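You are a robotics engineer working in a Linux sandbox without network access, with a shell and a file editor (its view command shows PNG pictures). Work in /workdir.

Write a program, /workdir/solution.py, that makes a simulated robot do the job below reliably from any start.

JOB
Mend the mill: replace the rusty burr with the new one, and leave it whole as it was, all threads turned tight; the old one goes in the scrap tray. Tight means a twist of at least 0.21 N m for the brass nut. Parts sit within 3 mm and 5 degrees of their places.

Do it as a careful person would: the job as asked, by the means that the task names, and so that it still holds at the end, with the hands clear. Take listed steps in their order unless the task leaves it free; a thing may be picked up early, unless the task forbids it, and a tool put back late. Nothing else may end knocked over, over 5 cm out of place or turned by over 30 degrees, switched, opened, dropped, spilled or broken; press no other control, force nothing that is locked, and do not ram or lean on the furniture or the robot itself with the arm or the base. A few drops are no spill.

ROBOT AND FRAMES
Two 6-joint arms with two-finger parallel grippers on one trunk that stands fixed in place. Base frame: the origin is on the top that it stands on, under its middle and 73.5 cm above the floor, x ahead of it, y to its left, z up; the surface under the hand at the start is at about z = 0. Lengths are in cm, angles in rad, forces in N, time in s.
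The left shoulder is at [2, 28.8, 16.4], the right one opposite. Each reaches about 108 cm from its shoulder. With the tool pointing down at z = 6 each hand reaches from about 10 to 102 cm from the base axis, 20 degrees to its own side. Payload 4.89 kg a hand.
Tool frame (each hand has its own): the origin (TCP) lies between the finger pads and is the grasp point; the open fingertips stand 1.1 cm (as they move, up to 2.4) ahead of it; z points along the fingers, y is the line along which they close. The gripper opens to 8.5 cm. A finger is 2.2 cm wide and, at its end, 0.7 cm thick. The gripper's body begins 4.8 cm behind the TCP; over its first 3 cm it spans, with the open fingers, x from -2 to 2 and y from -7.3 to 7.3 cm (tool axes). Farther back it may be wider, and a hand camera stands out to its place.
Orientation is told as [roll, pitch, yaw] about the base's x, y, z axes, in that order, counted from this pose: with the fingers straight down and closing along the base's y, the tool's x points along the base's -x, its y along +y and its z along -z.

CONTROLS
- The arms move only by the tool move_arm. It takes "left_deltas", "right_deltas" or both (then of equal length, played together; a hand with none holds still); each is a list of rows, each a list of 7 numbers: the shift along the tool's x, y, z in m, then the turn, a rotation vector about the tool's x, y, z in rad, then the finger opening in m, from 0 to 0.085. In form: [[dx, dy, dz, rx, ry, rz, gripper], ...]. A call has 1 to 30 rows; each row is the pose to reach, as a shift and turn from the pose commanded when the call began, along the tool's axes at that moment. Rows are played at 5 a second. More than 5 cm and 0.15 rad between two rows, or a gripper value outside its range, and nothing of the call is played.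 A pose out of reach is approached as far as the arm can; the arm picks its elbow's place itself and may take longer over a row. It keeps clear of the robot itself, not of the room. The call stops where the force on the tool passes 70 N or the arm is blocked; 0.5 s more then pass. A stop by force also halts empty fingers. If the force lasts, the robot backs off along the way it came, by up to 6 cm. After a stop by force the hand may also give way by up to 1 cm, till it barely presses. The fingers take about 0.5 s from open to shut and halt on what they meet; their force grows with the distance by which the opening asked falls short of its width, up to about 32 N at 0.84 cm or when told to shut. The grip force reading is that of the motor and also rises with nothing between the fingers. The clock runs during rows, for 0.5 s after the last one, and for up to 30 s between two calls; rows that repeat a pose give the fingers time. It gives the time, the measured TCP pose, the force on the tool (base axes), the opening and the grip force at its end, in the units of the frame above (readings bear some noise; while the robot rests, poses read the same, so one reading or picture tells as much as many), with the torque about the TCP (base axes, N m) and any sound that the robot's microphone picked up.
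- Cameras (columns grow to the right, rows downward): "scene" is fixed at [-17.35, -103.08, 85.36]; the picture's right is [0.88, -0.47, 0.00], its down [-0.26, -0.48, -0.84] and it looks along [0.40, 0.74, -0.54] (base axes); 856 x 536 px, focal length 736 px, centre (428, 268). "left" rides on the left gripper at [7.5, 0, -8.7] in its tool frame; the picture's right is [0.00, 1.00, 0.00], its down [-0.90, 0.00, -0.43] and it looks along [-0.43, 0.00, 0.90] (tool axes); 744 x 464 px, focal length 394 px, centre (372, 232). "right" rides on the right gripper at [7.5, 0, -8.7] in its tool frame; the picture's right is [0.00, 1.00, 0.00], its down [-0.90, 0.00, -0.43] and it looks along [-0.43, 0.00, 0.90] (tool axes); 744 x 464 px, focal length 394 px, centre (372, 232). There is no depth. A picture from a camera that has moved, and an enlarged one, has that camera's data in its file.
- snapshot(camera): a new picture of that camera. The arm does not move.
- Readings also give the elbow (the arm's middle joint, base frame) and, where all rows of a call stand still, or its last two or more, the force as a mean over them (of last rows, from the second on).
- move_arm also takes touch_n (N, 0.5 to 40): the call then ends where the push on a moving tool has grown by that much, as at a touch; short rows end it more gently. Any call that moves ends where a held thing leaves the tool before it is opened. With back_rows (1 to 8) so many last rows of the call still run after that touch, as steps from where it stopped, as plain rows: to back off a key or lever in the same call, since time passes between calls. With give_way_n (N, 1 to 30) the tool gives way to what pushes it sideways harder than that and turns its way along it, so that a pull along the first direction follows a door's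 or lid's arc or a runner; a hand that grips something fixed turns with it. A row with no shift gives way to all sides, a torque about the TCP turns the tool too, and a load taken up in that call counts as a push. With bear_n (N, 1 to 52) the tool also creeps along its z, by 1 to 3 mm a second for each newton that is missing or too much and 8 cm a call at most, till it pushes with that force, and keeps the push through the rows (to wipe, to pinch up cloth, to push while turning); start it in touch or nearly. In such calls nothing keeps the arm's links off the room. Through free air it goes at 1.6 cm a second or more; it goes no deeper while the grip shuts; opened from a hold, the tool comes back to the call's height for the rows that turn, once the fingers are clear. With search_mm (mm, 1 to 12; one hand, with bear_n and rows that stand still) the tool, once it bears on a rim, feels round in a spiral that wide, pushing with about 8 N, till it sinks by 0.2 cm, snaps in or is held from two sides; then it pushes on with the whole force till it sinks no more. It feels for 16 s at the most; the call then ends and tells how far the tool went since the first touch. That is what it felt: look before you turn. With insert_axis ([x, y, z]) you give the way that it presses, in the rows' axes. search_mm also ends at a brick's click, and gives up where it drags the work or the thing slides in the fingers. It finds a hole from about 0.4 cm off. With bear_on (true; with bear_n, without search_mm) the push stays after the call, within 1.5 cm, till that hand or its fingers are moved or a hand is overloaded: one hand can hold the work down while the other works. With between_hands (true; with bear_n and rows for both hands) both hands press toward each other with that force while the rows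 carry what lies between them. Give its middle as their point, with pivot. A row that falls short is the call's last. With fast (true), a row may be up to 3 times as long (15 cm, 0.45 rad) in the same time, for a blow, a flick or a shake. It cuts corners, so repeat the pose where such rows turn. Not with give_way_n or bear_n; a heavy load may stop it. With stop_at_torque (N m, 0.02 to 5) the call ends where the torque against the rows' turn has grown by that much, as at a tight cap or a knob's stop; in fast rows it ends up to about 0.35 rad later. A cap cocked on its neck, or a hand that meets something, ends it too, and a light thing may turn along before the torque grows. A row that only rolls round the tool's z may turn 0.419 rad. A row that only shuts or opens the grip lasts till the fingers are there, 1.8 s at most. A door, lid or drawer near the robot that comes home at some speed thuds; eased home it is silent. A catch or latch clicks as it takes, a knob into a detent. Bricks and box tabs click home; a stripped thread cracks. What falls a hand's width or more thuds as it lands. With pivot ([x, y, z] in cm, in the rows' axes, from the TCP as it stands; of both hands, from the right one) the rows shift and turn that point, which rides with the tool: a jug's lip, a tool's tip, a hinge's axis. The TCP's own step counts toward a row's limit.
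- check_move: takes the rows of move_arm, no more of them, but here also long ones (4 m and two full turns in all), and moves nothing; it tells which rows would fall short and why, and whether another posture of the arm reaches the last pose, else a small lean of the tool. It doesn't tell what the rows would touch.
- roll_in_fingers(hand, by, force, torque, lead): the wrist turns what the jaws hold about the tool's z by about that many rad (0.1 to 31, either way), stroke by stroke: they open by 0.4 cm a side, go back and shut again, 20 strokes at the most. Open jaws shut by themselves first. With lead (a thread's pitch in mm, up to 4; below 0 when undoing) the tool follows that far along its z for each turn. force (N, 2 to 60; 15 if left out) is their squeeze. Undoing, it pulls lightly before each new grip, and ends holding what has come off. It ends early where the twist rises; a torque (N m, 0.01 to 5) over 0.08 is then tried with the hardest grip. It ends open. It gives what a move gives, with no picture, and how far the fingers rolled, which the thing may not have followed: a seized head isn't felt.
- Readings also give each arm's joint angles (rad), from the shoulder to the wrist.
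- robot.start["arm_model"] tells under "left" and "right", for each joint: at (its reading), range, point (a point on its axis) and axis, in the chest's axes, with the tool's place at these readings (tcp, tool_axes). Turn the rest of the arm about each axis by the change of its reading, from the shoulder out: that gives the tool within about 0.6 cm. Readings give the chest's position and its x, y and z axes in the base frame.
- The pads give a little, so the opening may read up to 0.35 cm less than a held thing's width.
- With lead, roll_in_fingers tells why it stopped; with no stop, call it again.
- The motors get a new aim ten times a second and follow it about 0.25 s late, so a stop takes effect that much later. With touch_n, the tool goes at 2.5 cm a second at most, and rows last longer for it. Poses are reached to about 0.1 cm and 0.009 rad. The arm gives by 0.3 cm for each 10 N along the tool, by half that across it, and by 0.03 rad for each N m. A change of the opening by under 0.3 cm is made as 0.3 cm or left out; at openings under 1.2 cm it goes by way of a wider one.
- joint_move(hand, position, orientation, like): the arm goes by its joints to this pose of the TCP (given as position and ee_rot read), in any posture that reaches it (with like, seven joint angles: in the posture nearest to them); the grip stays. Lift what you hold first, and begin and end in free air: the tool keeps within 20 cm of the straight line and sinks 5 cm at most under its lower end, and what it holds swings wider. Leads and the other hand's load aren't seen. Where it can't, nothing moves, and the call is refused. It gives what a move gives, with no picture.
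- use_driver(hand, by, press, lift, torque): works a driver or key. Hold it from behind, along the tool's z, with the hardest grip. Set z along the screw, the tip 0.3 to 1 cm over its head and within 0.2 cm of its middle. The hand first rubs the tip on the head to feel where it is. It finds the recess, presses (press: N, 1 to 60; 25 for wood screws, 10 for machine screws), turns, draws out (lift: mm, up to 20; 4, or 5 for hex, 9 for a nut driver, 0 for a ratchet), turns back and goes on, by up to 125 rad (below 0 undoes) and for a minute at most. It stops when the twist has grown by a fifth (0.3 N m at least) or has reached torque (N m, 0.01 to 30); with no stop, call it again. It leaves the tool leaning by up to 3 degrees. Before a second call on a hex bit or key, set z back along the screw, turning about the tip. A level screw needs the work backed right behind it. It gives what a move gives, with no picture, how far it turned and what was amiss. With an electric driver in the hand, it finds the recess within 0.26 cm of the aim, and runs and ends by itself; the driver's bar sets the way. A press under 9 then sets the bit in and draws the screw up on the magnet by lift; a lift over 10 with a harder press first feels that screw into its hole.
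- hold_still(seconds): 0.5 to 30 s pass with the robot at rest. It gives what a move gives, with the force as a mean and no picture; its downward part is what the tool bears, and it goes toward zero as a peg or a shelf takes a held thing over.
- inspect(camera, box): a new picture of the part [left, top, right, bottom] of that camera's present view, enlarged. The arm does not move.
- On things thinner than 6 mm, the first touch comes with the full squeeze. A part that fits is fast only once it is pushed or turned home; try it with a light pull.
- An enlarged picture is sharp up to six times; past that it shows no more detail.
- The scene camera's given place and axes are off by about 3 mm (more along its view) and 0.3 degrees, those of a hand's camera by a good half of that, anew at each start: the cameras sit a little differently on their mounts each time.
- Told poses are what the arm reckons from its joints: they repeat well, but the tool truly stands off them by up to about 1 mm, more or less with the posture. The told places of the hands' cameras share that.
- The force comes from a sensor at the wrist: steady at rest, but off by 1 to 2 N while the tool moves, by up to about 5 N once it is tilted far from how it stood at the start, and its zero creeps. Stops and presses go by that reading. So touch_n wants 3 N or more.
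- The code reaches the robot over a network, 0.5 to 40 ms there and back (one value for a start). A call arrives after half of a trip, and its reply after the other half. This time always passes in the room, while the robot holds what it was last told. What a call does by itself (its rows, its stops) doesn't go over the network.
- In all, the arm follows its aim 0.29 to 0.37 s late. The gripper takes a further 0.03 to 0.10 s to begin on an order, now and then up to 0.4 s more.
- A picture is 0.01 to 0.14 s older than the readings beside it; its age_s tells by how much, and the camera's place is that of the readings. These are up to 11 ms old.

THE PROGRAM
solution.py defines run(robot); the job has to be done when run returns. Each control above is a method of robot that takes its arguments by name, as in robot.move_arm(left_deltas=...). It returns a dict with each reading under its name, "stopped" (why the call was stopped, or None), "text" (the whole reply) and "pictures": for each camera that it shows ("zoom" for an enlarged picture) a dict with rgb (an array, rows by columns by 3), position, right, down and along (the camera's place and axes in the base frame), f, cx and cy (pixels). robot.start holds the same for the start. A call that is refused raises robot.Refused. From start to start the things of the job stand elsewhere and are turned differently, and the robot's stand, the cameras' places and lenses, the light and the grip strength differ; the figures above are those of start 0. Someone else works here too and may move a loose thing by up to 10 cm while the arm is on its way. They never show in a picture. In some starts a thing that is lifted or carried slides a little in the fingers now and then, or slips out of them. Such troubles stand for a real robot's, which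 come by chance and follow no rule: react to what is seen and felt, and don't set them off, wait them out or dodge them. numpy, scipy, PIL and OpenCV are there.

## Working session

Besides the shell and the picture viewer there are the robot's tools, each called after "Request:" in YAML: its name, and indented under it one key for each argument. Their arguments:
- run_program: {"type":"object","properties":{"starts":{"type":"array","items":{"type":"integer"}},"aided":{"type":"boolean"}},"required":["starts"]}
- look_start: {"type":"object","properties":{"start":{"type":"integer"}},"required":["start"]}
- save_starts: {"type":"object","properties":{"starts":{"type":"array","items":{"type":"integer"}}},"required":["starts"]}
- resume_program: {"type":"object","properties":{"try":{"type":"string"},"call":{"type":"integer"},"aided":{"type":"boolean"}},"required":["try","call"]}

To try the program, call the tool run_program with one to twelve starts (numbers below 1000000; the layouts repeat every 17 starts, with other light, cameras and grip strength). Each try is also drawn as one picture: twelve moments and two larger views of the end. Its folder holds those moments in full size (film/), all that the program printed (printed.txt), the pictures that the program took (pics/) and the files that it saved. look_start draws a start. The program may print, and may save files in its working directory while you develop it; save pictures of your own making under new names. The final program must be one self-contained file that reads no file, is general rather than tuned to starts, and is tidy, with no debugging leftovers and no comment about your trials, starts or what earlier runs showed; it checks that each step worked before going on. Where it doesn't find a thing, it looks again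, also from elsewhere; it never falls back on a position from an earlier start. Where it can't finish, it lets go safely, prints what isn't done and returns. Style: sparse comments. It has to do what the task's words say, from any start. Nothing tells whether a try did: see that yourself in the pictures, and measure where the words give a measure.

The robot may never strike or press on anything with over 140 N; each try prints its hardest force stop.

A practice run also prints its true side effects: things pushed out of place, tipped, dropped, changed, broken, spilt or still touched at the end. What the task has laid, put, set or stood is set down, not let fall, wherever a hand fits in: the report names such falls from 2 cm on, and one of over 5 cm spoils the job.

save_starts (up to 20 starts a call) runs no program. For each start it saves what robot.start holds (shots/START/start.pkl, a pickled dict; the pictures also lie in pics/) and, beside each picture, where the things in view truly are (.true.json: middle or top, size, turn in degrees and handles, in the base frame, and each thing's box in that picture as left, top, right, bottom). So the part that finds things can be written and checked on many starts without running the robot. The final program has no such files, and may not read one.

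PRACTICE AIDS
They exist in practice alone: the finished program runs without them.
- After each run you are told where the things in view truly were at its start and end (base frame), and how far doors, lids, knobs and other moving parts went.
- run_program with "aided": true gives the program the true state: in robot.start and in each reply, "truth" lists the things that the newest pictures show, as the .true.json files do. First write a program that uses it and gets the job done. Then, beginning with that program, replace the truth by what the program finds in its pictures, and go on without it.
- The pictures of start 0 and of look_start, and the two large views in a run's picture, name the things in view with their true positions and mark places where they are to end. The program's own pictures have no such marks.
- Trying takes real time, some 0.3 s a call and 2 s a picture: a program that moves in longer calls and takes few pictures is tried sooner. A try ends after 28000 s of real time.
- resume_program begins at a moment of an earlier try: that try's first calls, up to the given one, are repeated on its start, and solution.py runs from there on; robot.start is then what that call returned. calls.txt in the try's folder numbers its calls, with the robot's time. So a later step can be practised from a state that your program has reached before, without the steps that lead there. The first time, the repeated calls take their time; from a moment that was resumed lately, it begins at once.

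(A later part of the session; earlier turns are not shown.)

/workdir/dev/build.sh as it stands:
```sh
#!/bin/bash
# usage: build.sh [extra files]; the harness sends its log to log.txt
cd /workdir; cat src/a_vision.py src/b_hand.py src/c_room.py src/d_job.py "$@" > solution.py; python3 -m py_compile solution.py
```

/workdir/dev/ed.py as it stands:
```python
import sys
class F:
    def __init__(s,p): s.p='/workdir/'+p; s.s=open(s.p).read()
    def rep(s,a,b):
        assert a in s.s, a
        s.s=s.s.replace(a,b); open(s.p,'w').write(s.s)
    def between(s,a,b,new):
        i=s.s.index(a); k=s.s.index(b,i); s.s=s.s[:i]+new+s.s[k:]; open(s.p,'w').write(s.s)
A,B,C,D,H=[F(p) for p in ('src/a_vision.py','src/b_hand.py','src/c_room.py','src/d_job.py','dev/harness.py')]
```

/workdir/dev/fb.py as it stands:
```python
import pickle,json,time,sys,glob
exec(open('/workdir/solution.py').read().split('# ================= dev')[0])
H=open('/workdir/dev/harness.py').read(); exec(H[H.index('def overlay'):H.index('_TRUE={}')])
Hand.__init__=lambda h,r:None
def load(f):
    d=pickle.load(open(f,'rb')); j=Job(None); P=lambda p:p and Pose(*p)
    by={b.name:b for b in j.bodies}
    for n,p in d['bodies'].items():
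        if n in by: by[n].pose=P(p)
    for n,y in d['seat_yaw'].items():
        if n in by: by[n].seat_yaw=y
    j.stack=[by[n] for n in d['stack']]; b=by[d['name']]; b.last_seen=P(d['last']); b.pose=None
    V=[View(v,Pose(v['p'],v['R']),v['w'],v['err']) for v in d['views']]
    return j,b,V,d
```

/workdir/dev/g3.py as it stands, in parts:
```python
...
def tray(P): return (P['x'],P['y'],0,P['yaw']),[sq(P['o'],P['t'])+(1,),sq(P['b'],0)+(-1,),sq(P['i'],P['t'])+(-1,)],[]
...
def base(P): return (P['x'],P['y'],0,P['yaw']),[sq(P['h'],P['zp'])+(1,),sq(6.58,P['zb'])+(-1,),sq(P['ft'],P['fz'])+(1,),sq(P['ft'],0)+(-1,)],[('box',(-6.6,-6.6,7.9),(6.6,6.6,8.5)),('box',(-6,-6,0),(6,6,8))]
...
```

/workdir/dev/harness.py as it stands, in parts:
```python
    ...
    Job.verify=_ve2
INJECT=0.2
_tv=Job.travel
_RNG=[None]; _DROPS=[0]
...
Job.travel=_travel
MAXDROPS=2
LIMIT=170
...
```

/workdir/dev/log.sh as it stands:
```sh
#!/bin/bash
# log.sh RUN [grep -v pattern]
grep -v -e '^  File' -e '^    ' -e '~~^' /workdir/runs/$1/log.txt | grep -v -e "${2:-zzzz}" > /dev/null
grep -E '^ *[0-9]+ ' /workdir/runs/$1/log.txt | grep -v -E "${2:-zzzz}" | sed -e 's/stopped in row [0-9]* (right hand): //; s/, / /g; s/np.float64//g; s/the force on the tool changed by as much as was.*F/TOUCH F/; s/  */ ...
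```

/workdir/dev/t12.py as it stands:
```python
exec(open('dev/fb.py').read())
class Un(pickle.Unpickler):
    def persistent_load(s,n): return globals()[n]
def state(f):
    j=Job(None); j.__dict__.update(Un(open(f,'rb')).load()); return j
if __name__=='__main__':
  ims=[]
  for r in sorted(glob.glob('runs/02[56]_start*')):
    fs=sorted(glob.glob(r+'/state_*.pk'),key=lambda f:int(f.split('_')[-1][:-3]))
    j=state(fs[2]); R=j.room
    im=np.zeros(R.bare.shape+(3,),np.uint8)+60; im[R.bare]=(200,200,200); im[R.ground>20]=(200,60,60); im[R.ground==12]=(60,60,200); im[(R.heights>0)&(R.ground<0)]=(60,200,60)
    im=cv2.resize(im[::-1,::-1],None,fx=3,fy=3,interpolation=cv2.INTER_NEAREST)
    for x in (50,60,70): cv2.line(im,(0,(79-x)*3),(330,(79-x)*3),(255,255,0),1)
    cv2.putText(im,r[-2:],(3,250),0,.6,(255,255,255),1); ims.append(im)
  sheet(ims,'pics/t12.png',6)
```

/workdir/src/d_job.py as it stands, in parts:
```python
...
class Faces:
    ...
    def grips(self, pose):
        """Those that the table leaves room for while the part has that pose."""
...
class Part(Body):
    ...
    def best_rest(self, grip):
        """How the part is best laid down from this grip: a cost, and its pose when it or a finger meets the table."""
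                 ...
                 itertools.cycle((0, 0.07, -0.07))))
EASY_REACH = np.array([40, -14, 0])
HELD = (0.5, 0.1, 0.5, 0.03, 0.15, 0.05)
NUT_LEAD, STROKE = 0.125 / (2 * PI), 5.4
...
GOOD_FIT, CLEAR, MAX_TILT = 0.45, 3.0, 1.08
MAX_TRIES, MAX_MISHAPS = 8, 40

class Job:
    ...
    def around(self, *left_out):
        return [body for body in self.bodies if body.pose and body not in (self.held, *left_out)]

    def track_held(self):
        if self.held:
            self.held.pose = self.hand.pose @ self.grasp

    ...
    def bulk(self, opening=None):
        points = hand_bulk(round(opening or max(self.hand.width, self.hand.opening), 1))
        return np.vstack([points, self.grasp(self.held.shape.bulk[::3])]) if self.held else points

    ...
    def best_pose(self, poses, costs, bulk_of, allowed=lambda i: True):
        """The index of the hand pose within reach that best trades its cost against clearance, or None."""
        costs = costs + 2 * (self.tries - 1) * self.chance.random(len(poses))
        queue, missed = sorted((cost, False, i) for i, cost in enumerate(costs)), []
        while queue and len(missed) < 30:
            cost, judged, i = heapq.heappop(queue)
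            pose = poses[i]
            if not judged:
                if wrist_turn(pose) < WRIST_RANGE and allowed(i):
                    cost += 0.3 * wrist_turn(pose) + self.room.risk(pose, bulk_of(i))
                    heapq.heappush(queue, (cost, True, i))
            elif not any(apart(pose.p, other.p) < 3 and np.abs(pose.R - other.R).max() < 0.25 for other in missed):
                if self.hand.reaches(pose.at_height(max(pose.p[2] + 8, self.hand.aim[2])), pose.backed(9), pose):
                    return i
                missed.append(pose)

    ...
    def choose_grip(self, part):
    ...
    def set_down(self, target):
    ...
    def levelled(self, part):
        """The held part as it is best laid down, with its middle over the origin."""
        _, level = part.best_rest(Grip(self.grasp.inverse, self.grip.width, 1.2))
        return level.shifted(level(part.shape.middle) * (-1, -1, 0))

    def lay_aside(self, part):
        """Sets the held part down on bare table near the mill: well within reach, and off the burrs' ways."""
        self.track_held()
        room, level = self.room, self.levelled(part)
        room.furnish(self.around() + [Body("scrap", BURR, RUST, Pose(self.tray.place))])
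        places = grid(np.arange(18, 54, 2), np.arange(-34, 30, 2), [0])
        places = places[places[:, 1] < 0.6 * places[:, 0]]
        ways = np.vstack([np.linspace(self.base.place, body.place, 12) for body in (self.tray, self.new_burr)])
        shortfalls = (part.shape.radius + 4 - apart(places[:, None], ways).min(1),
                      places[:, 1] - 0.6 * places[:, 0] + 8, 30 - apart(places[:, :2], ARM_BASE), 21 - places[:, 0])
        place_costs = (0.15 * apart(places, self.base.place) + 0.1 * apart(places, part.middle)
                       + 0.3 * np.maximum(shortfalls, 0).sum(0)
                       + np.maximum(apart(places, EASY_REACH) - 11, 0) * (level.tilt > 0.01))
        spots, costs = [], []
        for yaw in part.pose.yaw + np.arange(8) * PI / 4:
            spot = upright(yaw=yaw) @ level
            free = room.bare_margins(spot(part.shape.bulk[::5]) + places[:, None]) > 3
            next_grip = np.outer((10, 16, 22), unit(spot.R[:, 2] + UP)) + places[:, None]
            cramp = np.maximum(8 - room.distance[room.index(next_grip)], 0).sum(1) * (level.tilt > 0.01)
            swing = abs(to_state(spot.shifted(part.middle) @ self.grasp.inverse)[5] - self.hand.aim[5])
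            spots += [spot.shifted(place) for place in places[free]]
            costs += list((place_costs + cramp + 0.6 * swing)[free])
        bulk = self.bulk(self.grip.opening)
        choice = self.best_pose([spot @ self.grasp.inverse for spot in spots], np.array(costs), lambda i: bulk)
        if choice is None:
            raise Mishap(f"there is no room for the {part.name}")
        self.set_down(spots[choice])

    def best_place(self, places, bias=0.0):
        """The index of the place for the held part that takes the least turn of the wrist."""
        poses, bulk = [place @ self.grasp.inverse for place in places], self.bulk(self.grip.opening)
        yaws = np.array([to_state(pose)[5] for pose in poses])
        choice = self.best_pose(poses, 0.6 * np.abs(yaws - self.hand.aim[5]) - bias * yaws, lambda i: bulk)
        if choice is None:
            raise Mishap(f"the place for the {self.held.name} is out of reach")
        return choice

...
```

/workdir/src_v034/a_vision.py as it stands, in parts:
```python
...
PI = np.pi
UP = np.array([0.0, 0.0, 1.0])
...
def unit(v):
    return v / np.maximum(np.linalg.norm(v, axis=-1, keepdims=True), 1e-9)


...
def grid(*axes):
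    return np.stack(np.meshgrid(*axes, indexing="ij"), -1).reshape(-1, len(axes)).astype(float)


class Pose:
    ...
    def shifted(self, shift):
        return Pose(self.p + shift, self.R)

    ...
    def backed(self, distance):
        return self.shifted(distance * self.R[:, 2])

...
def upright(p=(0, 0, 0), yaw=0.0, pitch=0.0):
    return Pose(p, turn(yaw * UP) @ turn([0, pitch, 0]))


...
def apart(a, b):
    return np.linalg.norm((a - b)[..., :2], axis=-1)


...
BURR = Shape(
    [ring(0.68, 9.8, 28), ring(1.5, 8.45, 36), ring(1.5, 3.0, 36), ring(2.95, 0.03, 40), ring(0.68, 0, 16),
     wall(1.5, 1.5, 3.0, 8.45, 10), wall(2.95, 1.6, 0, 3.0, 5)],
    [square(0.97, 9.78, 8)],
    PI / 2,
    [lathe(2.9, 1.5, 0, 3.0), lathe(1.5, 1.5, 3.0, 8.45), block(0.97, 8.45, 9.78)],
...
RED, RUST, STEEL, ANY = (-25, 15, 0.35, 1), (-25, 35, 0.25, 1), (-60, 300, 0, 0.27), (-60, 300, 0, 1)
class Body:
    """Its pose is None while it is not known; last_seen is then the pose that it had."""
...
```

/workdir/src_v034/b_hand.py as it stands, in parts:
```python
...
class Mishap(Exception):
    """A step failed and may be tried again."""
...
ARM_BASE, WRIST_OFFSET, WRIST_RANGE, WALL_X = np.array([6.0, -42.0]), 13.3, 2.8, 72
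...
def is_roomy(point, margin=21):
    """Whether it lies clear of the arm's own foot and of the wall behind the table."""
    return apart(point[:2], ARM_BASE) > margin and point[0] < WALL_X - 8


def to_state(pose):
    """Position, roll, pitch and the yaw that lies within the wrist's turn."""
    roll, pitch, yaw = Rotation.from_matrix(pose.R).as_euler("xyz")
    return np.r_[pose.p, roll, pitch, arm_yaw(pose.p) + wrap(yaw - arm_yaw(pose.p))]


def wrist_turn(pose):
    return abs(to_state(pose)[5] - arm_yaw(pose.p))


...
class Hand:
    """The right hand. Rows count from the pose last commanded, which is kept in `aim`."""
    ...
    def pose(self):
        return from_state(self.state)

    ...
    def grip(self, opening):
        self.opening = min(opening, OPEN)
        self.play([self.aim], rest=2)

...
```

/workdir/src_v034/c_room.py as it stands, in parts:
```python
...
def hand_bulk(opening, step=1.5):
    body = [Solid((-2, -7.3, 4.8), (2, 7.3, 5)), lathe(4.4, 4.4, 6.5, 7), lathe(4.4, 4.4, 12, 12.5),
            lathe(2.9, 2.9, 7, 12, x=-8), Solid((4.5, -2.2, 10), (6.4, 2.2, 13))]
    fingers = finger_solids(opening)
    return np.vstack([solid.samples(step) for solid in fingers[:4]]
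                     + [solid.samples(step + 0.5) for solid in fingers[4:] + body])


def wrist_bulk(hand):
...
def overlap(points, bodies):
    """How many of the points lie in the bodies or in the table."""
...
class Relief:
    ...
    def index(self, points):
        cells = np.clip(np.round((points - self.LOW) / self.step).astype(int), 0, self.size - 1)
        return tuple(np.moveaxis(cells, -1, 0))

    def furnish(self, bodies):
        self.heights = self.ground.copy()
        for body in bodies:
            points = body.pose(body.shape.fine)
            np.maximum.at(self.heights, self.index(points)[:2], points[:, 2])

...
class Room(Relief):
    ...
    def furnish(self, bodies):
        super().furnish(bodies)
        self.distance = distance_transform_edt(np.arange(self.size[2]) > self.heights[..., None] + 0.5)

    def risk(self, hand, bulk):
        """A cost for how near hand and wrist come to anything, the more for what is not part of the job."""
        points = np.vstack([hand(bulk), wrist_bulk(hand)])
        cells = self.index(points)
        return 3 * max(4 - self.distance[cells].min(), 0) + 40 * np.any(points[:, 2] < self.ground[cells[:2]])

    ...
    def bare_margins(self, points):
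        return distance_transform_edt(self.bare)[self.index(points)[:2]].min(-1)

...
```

```bash
cd /workdir; cat > dev/t18.py <<'E'
__name__='x'
exec(open('dev/t12.py').read())
j=state('runs/%s.pk'%sys.argv[1]); p=getattr(j,sys.argv[2]); print(p.pose.p,np.degrees(p.pose.tilt),p.pose.R[:,2].round(2))
others=j.around(p); j.room.furnish(others)
print([(b.name,b.pose.p.round(1)) for b in others])
G=[g for F in p.faces for g in F.grips(p.pose)]
C=[g.cost+3*(p.pose@g.pose).tilt**2+p.best_rest(g)[0] for g in G]; n=0
for k,i in enumerate(np.argsort(C)):
    g=G[i]; w=p.pose@g.pose
    if C[i]>30: break
    own=[overlap(w(hand_bulk(g.opening,.4)),[p]),overlap(w(hand_bulk(g.width+.4,.4)),[p]),sum(overlap(w.backed(d)(hand_bulk(g.opening,.9)),[p]) for d in np.arange(1.5,13,1.5))]
    print(k,'%.1f'%C[i],'w',g.width,'axis',w.R[:,2].round(2),'tilt %.0f'%np.degrees(w.tilt),'own',own,'others',overlap(w(hand_bulk(g.opening,.4)),others),'wrist %.2f'%wrist_turn(w),'risk %.1f'%j.room.risk(w,hand_bulk(g.opening)),'roomy',is_roomy(w.backed(18.5).p)); n+=1
    if n>int(sys.argv[3]): break
E
python3 dev/t18.py 034_start63/state_310 crank 40
```

```text
[ 22.81489826 -24.18380689   1.73175236] 90.17236768249015 [-0.46  0.89 -0.  ]
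[('mill', array([38.4, -1.7,  0. ])), ('scrap tray', array([ 49.8, -23.4,  -0. ])), ('new burr', array([38.4, -1.7,  8.5])), ('rusty burr', array([ 49.8, -23.4,   0.4])), ('hopper', array([38.5, -1.8,  8.5])), ('spacer', array([24.,  8., -0.])), ('brass nut', array([20. , -2.1, -0. ]))]
0 0.2 w 2.76 axis [-0.31  0.64  0.7 ] tilt 46 own [np.int64(0), np.int64(0), np.int64(0)] others 8 wrist 1.65 risk 12.0 roomy True
1 0.2 w 2.76 axis [-0.31  0.64  0.7 ] tilt 46 own [np.int64(0), np.int64(0), np.int64(0)] others 17 wrist 1.63 risk 12.0 roomy True
2 0.2 w 2.76 axis [-0.31  0.64  0.7 ] tilt 46 own [np.int64(0), np.int64(0), np.int64(0)] others 10 wrist 1.64 risk 12.0 roomy True
3 0.4 w 2.76 axis [-0.21  0.47  0.86] tilt 31 own [np.int64(0), np.int64(0), np.int64(0)] others 1 wrist 1.51 risk 12.0 roomy True
4 0.5 w 2.76 axis [-0.39  0.78  0.49] tilt 60 own [np.int64(0), np.int64(0), np.int64(0)] others 11 wrist 1.69 risk 12.0 roomy True
5 0.5 w 2.76 axis [-0.39  0.78  0.49] tilt 60 own [np.int64(0), np.int64(0), np.int64(0)] others 20 wrist 1.67 risk 12.0 roomy True
6 0.5 w 2.76 axis [-0.21  0.47  0.86] tilt 31 own [np.int64(0), np.int64(0), np.int64(0)] others 0 wrist 1.50 risk 12.0 roomy True
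7 0.6 w 2.76 axis [-0.21  0.47  0.86] tilt 31 own [np.int64(0), np.int64(0), np.int64(0)] others 0 wrist 1.50 risk 12.0 roomy True
8 0.7 w 2.76 axis [-0.39  0.78  0.49] tilt 60 own [np.int64(0), np.int64(0), np.int64(0)] others 22 wrist 1.66 risk 12.0 roomy True
9 0.8 w 2.76 axis [-0.39  0.78  0.49] tilt 60 own [np.int64(0), np.int64(0), np.int64(0)] others 12 wrist 1.68 risk 12.0 roomy True
10 0.8 w 2.76 axis [-0.31  0.64  0.7 ] tilt 46 own [np.int64(0), np.int64(0), np.int64(0)] others 4 wrist 1.66 risk 12.0 roomy True
11 0.9 w 2.76 axis [-0.21  0.47  0.86] tilt 31 own [np.int64(0), np.int64(0), np.int64(0)] others 4 wrist 1.52 risk 12.0 roomy True
12 1.0 w 2.76 axis [-0.31  0.64  0.7 ] tilt 46 own [np.int64(0), np.int64(0), np.int64(0)] others 14 wrist 1.51 risk 12.0 roomy True
13 1.2 w 2.76 axis [-0.31  0.64  0.7 ] tilt 46 own [np.int64(0), np.int64(0), np.int64(0)] others 17 wrist 1.63 risk 12.0 roomy True
14 1.2 w 2.76 axis [-0.21  0.47  0.86] tilt 31 own [np.int64(0), np.int64(0), np.int64(0)] others 4 wrist 1.52 risk 12.0 roomy True
15 1.2 w 2.76 axis [-0.31  0.64  0.7 ] tilt 46 own [np.int64(0), np.int64(0), np.int64(0)] others 6 wrist 1.65 risk 12.0 roomy True
16 1.2 w 2.76 axis [-0.39  0.78  0.49] tilt 60 own [np.int64(0), np.int64(0), np.int64(0)] others 30 wrist 1.65 risk 12.0 roomy True
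17 1.3 w 2.76 axis [-0.39  0.78  0.49] tilt 60 own [np.int64(0), np.int64(0), np.int64(0)] others 21 wrist 1.67 risk 12.0 roomy True
18 1.3 w 2.76 axis [-0.31  0.64  0.7 ] tilt 46 own [np.int64(0), np.int64(0), np.int64(0)] others 7 wrist 1.49 risk 12.0 roomy True
19 1.4 w 2.76 axis [-0.21  0.47  0.86] tilt 31 own [np.int64(0), np.int64(0), np.int64(0)] others 0 wrist 1.49 risk 12.0 roomy True
20 1.5 w 2.76 axis [-0.31  0.64  0.7 ] tilt 46 own [np.int64(0), np.int64(0), np.int64(0)] others 16 wrist 1.63 risk 12.0 roomy True
21 1.5 w 2.76 axis [-0.31  0.64  0.7 ] tilt 46 own [np.int64(0), np.int64(0), np.int64(0)] others 16 wrist 1.51 risk 12.0 roomy True
22 1.5 w 2.76 axis [-0.21  0.47  0.86] tilt 31 own [np.int64(0), np.int64(0), np.int64(0)] others 2 wrist 1.51 risk 12.0 roomy True
23 1.5 w 2.76 axis [-0.21  0.47  0.86] tilt 31 own [np.int64(0), np.int64(0), np.int64(0)] others 6 wrist 1.53 risk 12.0 roomy True
24 1.7 w 2.76 axis [-0.31  0.64  0.7 ] tilt 46 own [np.int64(0), np.int64(0), np.int64(0)] others 23 wrist 1.62 risk 12.0 roomy True
25 1.7 w 2.76 axis [-0.21  0.47  0.86] tilt 31 own [np.int64(0), np.int64(0), np.int64(0)] others 1 wrist 1.49 risk 12.0 roomy True
26 1.7 w 2.76 axis [-0.39  0.78  0.49] tilt 60 own [np.int64(0), np.int64(0), np.int64(0)] others 31 wrist 1.64 risk 12.0 roomy True
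27 2.0 w 2.76 axis [-0.39  0.78  0.49] tilt 60 own [np.int64(0), np.int64(0), np.int64(0)] others 30 wrist 1.65 risk 12.0 roomy True
28 2.2 w 2.76 axis [-0.21  0.47  0.86] tilt 31 own [np.int64(0), np.int64(0), np.int64(0)] others 8 wrist 1.53 risk 12.0 roomy True
29 2.2 w 2.76 axis [-0.21  0.47  0.86] tilt 31 own [np.int64(0), np.int64(0), np.int64(0)] others 8 wrist 1.53 risk 12.0 roomy True
30 2.6 w 2.76 axis [-0.21  0.47  0.86] tilt 31 own [np.int64(0), np.int64(0), np.int64(0)] others 1 wrist 1.50 risk 12.0 roomy True
31 2.6 w 2.76 axis [-0.39  0.78  0.49] tilt 60 own [np.int64(0), np.int64(0), np.int64(0)] others 29 wrist 1.65 risk 12.0 roomy True
```

```bash
cd /workdir; cat > dev/t19.py <<'E'
__name__='x'
exec(open('dev/t12.py').read())
j=state('runs/%s.pk'%sys.argv[1]); p=getattr(j,sys.argv[2]); j.tries=int(sys.argv[3])
class R:
    Refused=ValueError
    def check_move(s,right_deltas): print('check',np.round(right_deltas,2)); return dict(text='ok')
j.hand.robot=R(); print(j.hand.aim)
rc=Hand.reaches
def r(h,*ps):
    o=rc(h,*ps); print('reaches',ps[-1].p.round(1),ps[-1].R[:,2].round(2),o); return o
Hand.reaches=r
g=j.choose_grip(p); print(g.pose.p,p.best_rest(g)[0])
E
python3 dev/t19.py 034_start63/state_310 crank 4; sed -n '309,314p' runs/034_start63/calls.txt | cut -c1-200
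```

```text
[ 2.97067512e+01 -2.35429740e+01  1.98128873e+01  6.41321086e-04
  8.67108178e-04  2.36570325e+00]
check [[-0.04 -0.05 -0.   -0.04  0.01  0.31  0.08]
 [-0.04 -0.05  0.07 -0.04  0.01  0.31  0.08]
 [-0.04 -0.05  0.16 -0.04  0.01  0.31  0.08]]
reaches [ 30.1 -16.8   3.4] [0.03 0.03 1.  ] True
[ 9.8        -2.03140304  3.17193254] 40.00034968201679
309 497.1 s move_arm
310 497.1 s inspect
311 498.5 s check_move
312 500.3 s move_arm
313 500.3 s inspect
314 501.6 s move_arm
```

```bash
cd /workdir; cat >> dev/t19.py <<'E'
others=j.around(p)
G=[g for F in p.faces for g in F.grips(p.pose)]
C=[g.cost+3*(p.pose@g.pose).tilt**2+p.best_rest(g)[0] for g in G]
for k in (6,7,19):
    g=G[np.argsort(C)[k]]; w=p.pose@g.pose
    print(k,w.p,[[overlap(w.backed(d)(hand_bulk(g.opening,.9)),[o]) for d in np.arange(1.5,13,1.5)] for o in others][0], j.room.risk(w,hand_bulk(g.opening)))
    pts=np.vstack([w(hand_bulk(g.opening)),wrist_bulk(w)]); c=j.room.index(pts); i=j.room.distance[c].argmin(); print(pts[i],i,len(pts),j.room.heights[c[0][i],c[1][i]])
E
python3 dev/t19.py 034_start63/state_310 crank 4 | tail -7
```

```text
[ 9.8        -2.03140304  3.17193254] 40.00034968201679
6 [ 29.89004212 -16.45739282   2.76331616] [np.int64(1), np.int64(5), np.int64(0), np.int64(0), np.int64(0), np.int64(0), np.int64(0), np.int64(0)] 12.0
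[32.75062026 -9.30401955  7.72032569] 218 516 8.46162891259035
7 [ 29.86672521 -16.40515534   2.85986826] [np.int64(2), np.int64(3), np.int64(0), np.int64(0), np.int64(0), np.int64(0), np.int64(0), np.int64(0)] 12.0
[32.72730335 -9.25178207  7.81687779] 218 516 8.46162891259035
19 [ 30.0669898  -16.7974393    2.76331616] [np.int64(1), np.int64(3), np.int64(0), np.int64(0), np.int64(0), np.int64(0), np.int64(0), np.int64(0)] 12.0
[34.84964935 -9.44689739  6.45055107] 220 516 8.46162891259035
```

```bash
cd /workdir; cat > /tmp/e.py <<'E'
exec(open('dev/ed.py').read())
D.rep("""        shortfalls = (part.shape.radius + 4 - apart(places[:, None], ways).min(1),
                      places[:, 1] - 0.6 * places[:, 0] + 8, 30 - apart(places[:, :2], ARM_BASE), 21 - places[:, 0])
        place_costs = (0.15 * apart(places, self.base.place) + 0.1 * apart(places, part.middle)
                       + 0.3 * np.maximum(shortfalls, 0).sum(0)
                       + np.maximum(apart(places, EASY_REACH) - 11, 0) * (level.tilt > 0.01))
""","""        lying = level.tilt > 0.01
        shortfalls = (0.3 * (part.shape.radius + 4 - apart(places[:, None], ways).min(1)),
                      0.3 * (places[:, 1] - 0.6 * places[:, 0] + 8), 0.3 * (21 - places[:, 0]),
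                      30 - apart(places[:, :2], ARM_BASE), 0.5 * lying * (apart(places, EASY_REACH) - 11))
        place_costs = (0.15 * apart(places, self.base.place) + 0.1 * apart(places, part.middle)
                       + np.maximum(shortfalls, 0).sum(0))
""")
D.rep("""            free = room.bare_margins(spot(part.shape.bulk[::5]) + places[:, None]) > 3
            next_grip = np.outer((10, 16, 22), unit(spot.R[:, 2] + UP)) + places[:, None]
            cramp = np.maximum(8 - room.distance[room.index(next_grip)], 0).sum(1) * (level.tilt > 0.01)
""","""            points = spot(part.shape.bulk[::5]) + places[:, None]
            free = room.bare_margins(points) > 3
            next_grip = np.hstack([points + d * unit(spot.R[:, 2] + UP) for d in (8, 15, 22)])
            cramp = 3 * lying * np.maximum(9 - room.distance[room.index(next_grip)].min(1), 0)
""")
D.rep("MAX_TRIES, MAX_MISHAPS = 8, 40","MAX_TRIES, MAX_MISHAPS = 14, 50")
H.rep("INJECT=0.2\n","INJECT=0\n")
E
python3 /tmp/e.py; dev/build.sh dev/harness.py
cat > dev/t20.py <<'E'
__name__='x'
exec(open('dev/t12.py').read())
j=state('runs/%s.pk'%sys.argv[1]); p=j.held; j.tries=1
Hand.reaches=lambda h,*ps:all(is_roomy(q.backed(18.5).p) for q in ps)
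def sd(t):
    print('spot',t(p.shape.middle).round(1),t.R[:,2].round(2)); p.pose=t; j.held=None
    g=j.choose_grip(p); print('next',g.plain,g.pose.p.round(1),p.best_rest(g)[0],(t@g.pose).p.round(1))
j.set_down=sd
j.lay_aside(p)
E
for n in 278 318 355 392 430; do python3 dev/t20.py 034_start63/state_$n; done
```

```text
spot [ 34.  -30.    1.9] [-0.27 -0.96  0.  ]
next False [ 9.8 -0.6  3. ] 41.77502287261667 [ 28.9 -29.6   2.7]
spot [ 34.  -24.    1.9] [-0.97  0.25  0.  ]
next False [10.5 -1.6  4. ] 1.8252000000000002 [ 33.5 -18.    3.7]
spot [ 32.  -24.    1.9] [-0.98  0.2   0.  ]
next False [10.5 -1.6  4.2] 3.2448000000000006 [ 31.  -18.    3.7]
spot [ 34.  -24.    1.9] [-0.99  0.14  0.  ]
next False [10.5 -1.6  4.2] 3.2448000000000006 [ 32.7 -18.1   3.7]
spot [ 24. -20.   2.] [0. 0. 1.]
next True [4.2 0.  2.5] 0.0 [ 23.6 -20.3   2.5]
```

```bash
cd /workdir; cat >> dev/t20.py <<'E'
others=j.around(p)
G=[g for F in p.faces for g in F.grips(p.pose)]
C=[g.cost+3*(p.pose@g.pose).tilt**2+p.best_rest(g)[0] for g in G]; n=0
for k,i in enumerate(np.argsort(C)):
    g=G[i]; w=p.pose@g.pose
    if C[i]>30: break
    own=[int(x) for x in (overlap(w(hand_bulk(g.opening,.4)),[p]),overlap(w(hand_bulk(g.width+.4,.4)),[p]),sum(overlap(w.backed(d)(hand_bulk(g.opening,.9)),[p]) for d in np.arange(1.5,13,1.5)))]
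    print(k,'%.1f'%C[i],'w',g.width,'axis',w.R[:,2].round(2),'tilt %.0f'%np.degrees(w.tilt),'own',own,'others',overlap(w(hand_bulk(g.opening,.4)),others),'wrist %.2f'%wrist_turn(w),'risk %.1f'%j.room.risk(w,hand_bulk(g.opening)),'roomy',is_roomy(w.backed(18.5).p)); n+=1
    if n>14: break
E
python3 dev/t20.py 034_start63/state_278
```

```text
spot [ 34.  -30.    1.9] [-0.27 -0.96  0.  ]
next False [ 9.8 -0.6  3. ] 41.77502287261667 [ 28.9 -29.6   2.7]
0 -0.9 w 2.76 axis [-0.17 -0.69  0.7 ] tilt 45 own [0, 0, 0] others 0 wrist 1.81 risk 52.0 roomy False
1 -0.8 w 2.76 axis [-0.17 -0.69  0.7 ] tilt 45 own [0, 4, 0] others 0 wrist 1.83 risk 52.0 roomy False
2 -0.7 w 2.76 axis [-0.22 -0.84  0.5 ] tilt 60 own [0, 0, 0] others 0 wrist 1.83 risk 52.0 roomy False
3 -0.6 w 2.76 axis [-0.17 -0.69  0.7 ] tilt 45 own [0, 0, 0] others 0 wrist 1.80 risk 52.0 roomy False
4 -0.5 w 2.76 axis [-0.11 -0.49  0.86] tilt 30 own [0, 0, 0] others 0 wrist 1.34 risk 52.0 roomy False
5 -0.5 w 2.76 axis [-0.17 -0.69  0.7 ] tilt 45 own [0, 0, 0] others 0 wrist 1.32 risk 52.0 roomy False
6 -0.5 w 2.76 axis [-0.17 -0.69  0.7 ] tilt 45 own [0, 0, 0] others 0 wrist 1.35 risk 52.0 roomy False
7 -0.3 w 2.76 axis [-0.22 -0.84  0.5 ] tilt 60 own [0, 4, 0] others 0 wrist 1.84 risk 52.0 roomy False
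8 -0.3 w 2.76 axis [-0.11 -0.49  0.86] tilt 30 own [0, 0, 0] others 0 wrist 1.32 risk 52.0 roomy False
9 -0.3 w 2.76 axis [-0.17 -0.69  0.7 ] tilt 45 own [0, 0, 0] others 0 wrist 1.81 risk 52.0 roomy False
10 -0.3 w 2.76 axis [-0.17 -0.69  0.7 ] tilt 45 own [0, 0, 0] others 0 wrist 1.33 risk 52.0 roomy False
11 -0.2 w 2.76 axis [-0.17 -0.69  0.7 ] tilt 45 own [0, 0, 0] others 0 wrist 1.79 risk 52.0 roomy False
12 -0.2 w 2.76 axis [-0.11 -0.49  0.86] tilt 30 own [0, 0, 0] others 0 wrist 1.34 risk 52.0 roomy False
13 -0.2 w 2.76 axis [-0.22 -0.84  0.5 ] tilt 60 own [0, 0, 0] others 0 wrist 1.81 risk 52.0 roomy False
14 -0.1 w 2.76 axis [-0.17 -0.69  0.7 ] tilt 45 own [0, 0, 0] others 0 wrist 1.78 risk 52.0 roomy False
```

```bash
cd /workdir; cat > /tmp/e.py <<'E'
exec(open('dev/ed.py').read())
D.rep("""            cramp = 3 * lying * np.maximum(9 - room.distance[room.index(next_grip)].min(1), 0)
""","""            gaps = np.minimum(room.distance[room.index(next_grip)], apart(next_grip[..., :2], ARM_BASE) - 20)
            cramp = 3 * lying * np.maximum(9 - gaps.min(1), 0)
""")
E
python3 /tmp/e.py; dev/build.sh dev/harness.py; for n in 278 318 355; do python3 dev/t20.py 034_start63/state_$n | head -2; done; for f in 033_start48 032_start33; do dev/log.sh $f | grep '== lay_aside'; done
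```

```text
spot [ 24.  -20.    1.9] [-0.49  0.87  0.  ]
next False [ 9.8 -0.5  3.7] 1.8252000000000002 [ 27.6 -16.1   2.6]
spot [28.  14.   1.9] [0.25 0.97 0.  ]
next False [ 9.8 -0.6  3.7] 1.8252000000000002 [33.3 14.5  2.6]
spot [28.  14.   1.9] [0.2  0.98 0.  ]
next False [ 9.8 -0.6  3.7] 1.8252000000000002 [33.3 14.7  2.6]
 240 == lay_aside new burr t=430 
 273 == lay_aside new burr t=497 try 2
 338 == lay_aside crank t=594 
 378 == lay_aside crank t=654 try 2
 288 == lay_aside crank t=528 
 326 == lay_aside crank t=591 try 2
```

```bash
cd /workdir; cat > /tmp/e.py <<'E'
exec(open('dev/ed.py').read())
D.between("    def lay_aside(self, part):","    def best_place(",'''    def lay_aside(self, part):
        """Sets the held part down on bare table near the mill: well within reach, and off the burrs' ways."""
        self.track_held()
        room, level = self.room, self.levelled(part)
        room.furnish(self.around() + [Body("scrap", BURR, RUST, Pose(self.tray.place))])
        places = grid(np.arange(18, 54, 2), np.arange(-34, 30, 2), [0])
        places = places[elbow_room(places) > 0]
        ways = np.vstack([np.linspace(self.base.place, body.place, 12) for body in (self.tray, self.new_burr)])
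        shortfalls = (part.shape.radius + 4 - apart(places[:, None], ways).min(1), 16 - 2 * elbow_room(places),
                      21 - places[:, 0])
        place_costs = (0.15 * apart(places, self.base.place) + 0.1 * apart(places, part.middle)
                       + 0.3 * np.maximum(shortfalls, 0).sum(0))
        spots, costs = [], []
        for yaw in part.pose.yaw + np.arange(8) * PI / 4:
            spot = upright(yaw=yaw) @ level
            points = spot(part.shape.bulk[::5]) + places[:, None]
            free = room.bare_margins(points) > 3
            next_grip = np.hstack([points + d * unit(spot.R[:, 2] + UP) for d in (8, 15, 22)])
            gaps = np.minimum(room.distance[room.index(next_grip)], elbow_room(next_grip) + 3).min(1)
            cramp = 3 * np.maximum(9 - gaps, 0) * (level.tilt > 0.01)
            swing = abs(to_state(spot.shifted(part.middle) @ self.grasp.inverse)[5] - self.hand.aim[5])
            spots += [spot.shifted(place) for place in places[free]]
            costs += list((place_costs + cramp + 0.6 * swing)[free])
        bulk = self.bulk(self.grip.opening)
        choice = self.best_pose([spot @ self.grasp.inverse for spot in spots], np.array(costs), lambda i: bulk)
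        if choice is None:
            raise Mishap(f"there is no room for the {part.name}")
        self.set_down(spots[choice])

''')
D.rep("EASY_REACH = np.array([40, -14, 0])\n","")
D.rep("16 - 2 * elbow_room(places)","12 - 1.5 * elbow_room(places)")
B.rep("def to_state(pose):",'''def elbow_room(points):
    """How far they are from where the arm would meet its own foot or the other arm."""
    return np.minimum(apart(points[..., :2], ARM_BASE) - 25, 0.6 * points[..., 0] - points[..., 1])


def to_state(pose):''')
E
python3 /tmp/e.py; dev/build.sh dev/harness.py; for n in 034_start63/state_{278,318,355,430} 033_start48/state_{338,378} 032_start33/state_288 034_start63/state_{77,94,111,130}; do python3 dev/t20.py $n 2>&1| head -2; done
```

```text
spot [ 22.  -16.    1.9] [-0.49  0.87  0.  ]
next False [ 9.1 -1.6  4.2] 3.2448000000000006 [ 24.7 -12.    3.7]
spot [ 18.  -10.    1.9] [0.25 0.97 0.  ]
next False [ 9.1 -1.8  3.9] 3.2448000000000006 [22.6 -9.2  3.8]
spot [ 18.  -12.    1.9] [0.2  0.98 0.  ]
next False [ 9.1 -1.8  3.9] 3.2448000000000006 [ 22.6 -11.    3.8]
spot [ 24. -20.   2.] [0. 0. 1.]
next True [4.2 0.  2.5] 0.0 [ 23.6 -20.3   2.5]
spot [24.  -6.   1.9] [0.71 0.7  0.  ]
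next False [ 9.8 -0.6  3.7] 1.8252000000000002 [28.8 -8.3  2.6]
spot [ 26.  -12.    1.9] [-0.07  1.    0.  ]
next False [ 9.8 -0.8  4.5] 1.8252000000000002 [30.8 -9.2  2.9]
spot [ 44. -26.   2.] [-0.05 -1.    0.  ]
next False [ 9.1 -1.6  4.2] 3.2448000000000006 [ 39.6 -28.    3.8]
spot [20.  -2.   0.8] [0. 0. 1.]
next True [0.  0.  2.5] 0.0 [20.  -2.   2.5]
spot [24.   8.   0.4] [0. 0. 1.]
next True [0.  0.  2.5] 0.0 [24.   8.   2.5]
spot [ 24. -12.   2.] [0. 0. 1.]
next True [4.2 0.  2.5] 0.0 [ 23.6 -11.6   2.5]
spot [ 32.  -26.    3.7] [0. 0. 1.]
next True [0.  5.3 8.3] 0.0 [ 37.3 -25.5   8.3]
```

```bash
cd /workdir; cat > /tmp/e.py <<'E'
exec(open('dev/ed.py').read())
D.rep("costs = costs + 2 * (self.tries - 1) * self.chance.random(len(poses))","costs = costs + 2 * min(self.tries - 1, 4) * self.chance.random(len(poses))")
H.rep("INJECT=0\n","INJECT=0.3\n")
H.rep("MAXDROPS=2","MAXDROPS=3")
E
python3 /tmp/e.py; dev/build.sh dev/harness.py
```

```text
(no output)
```

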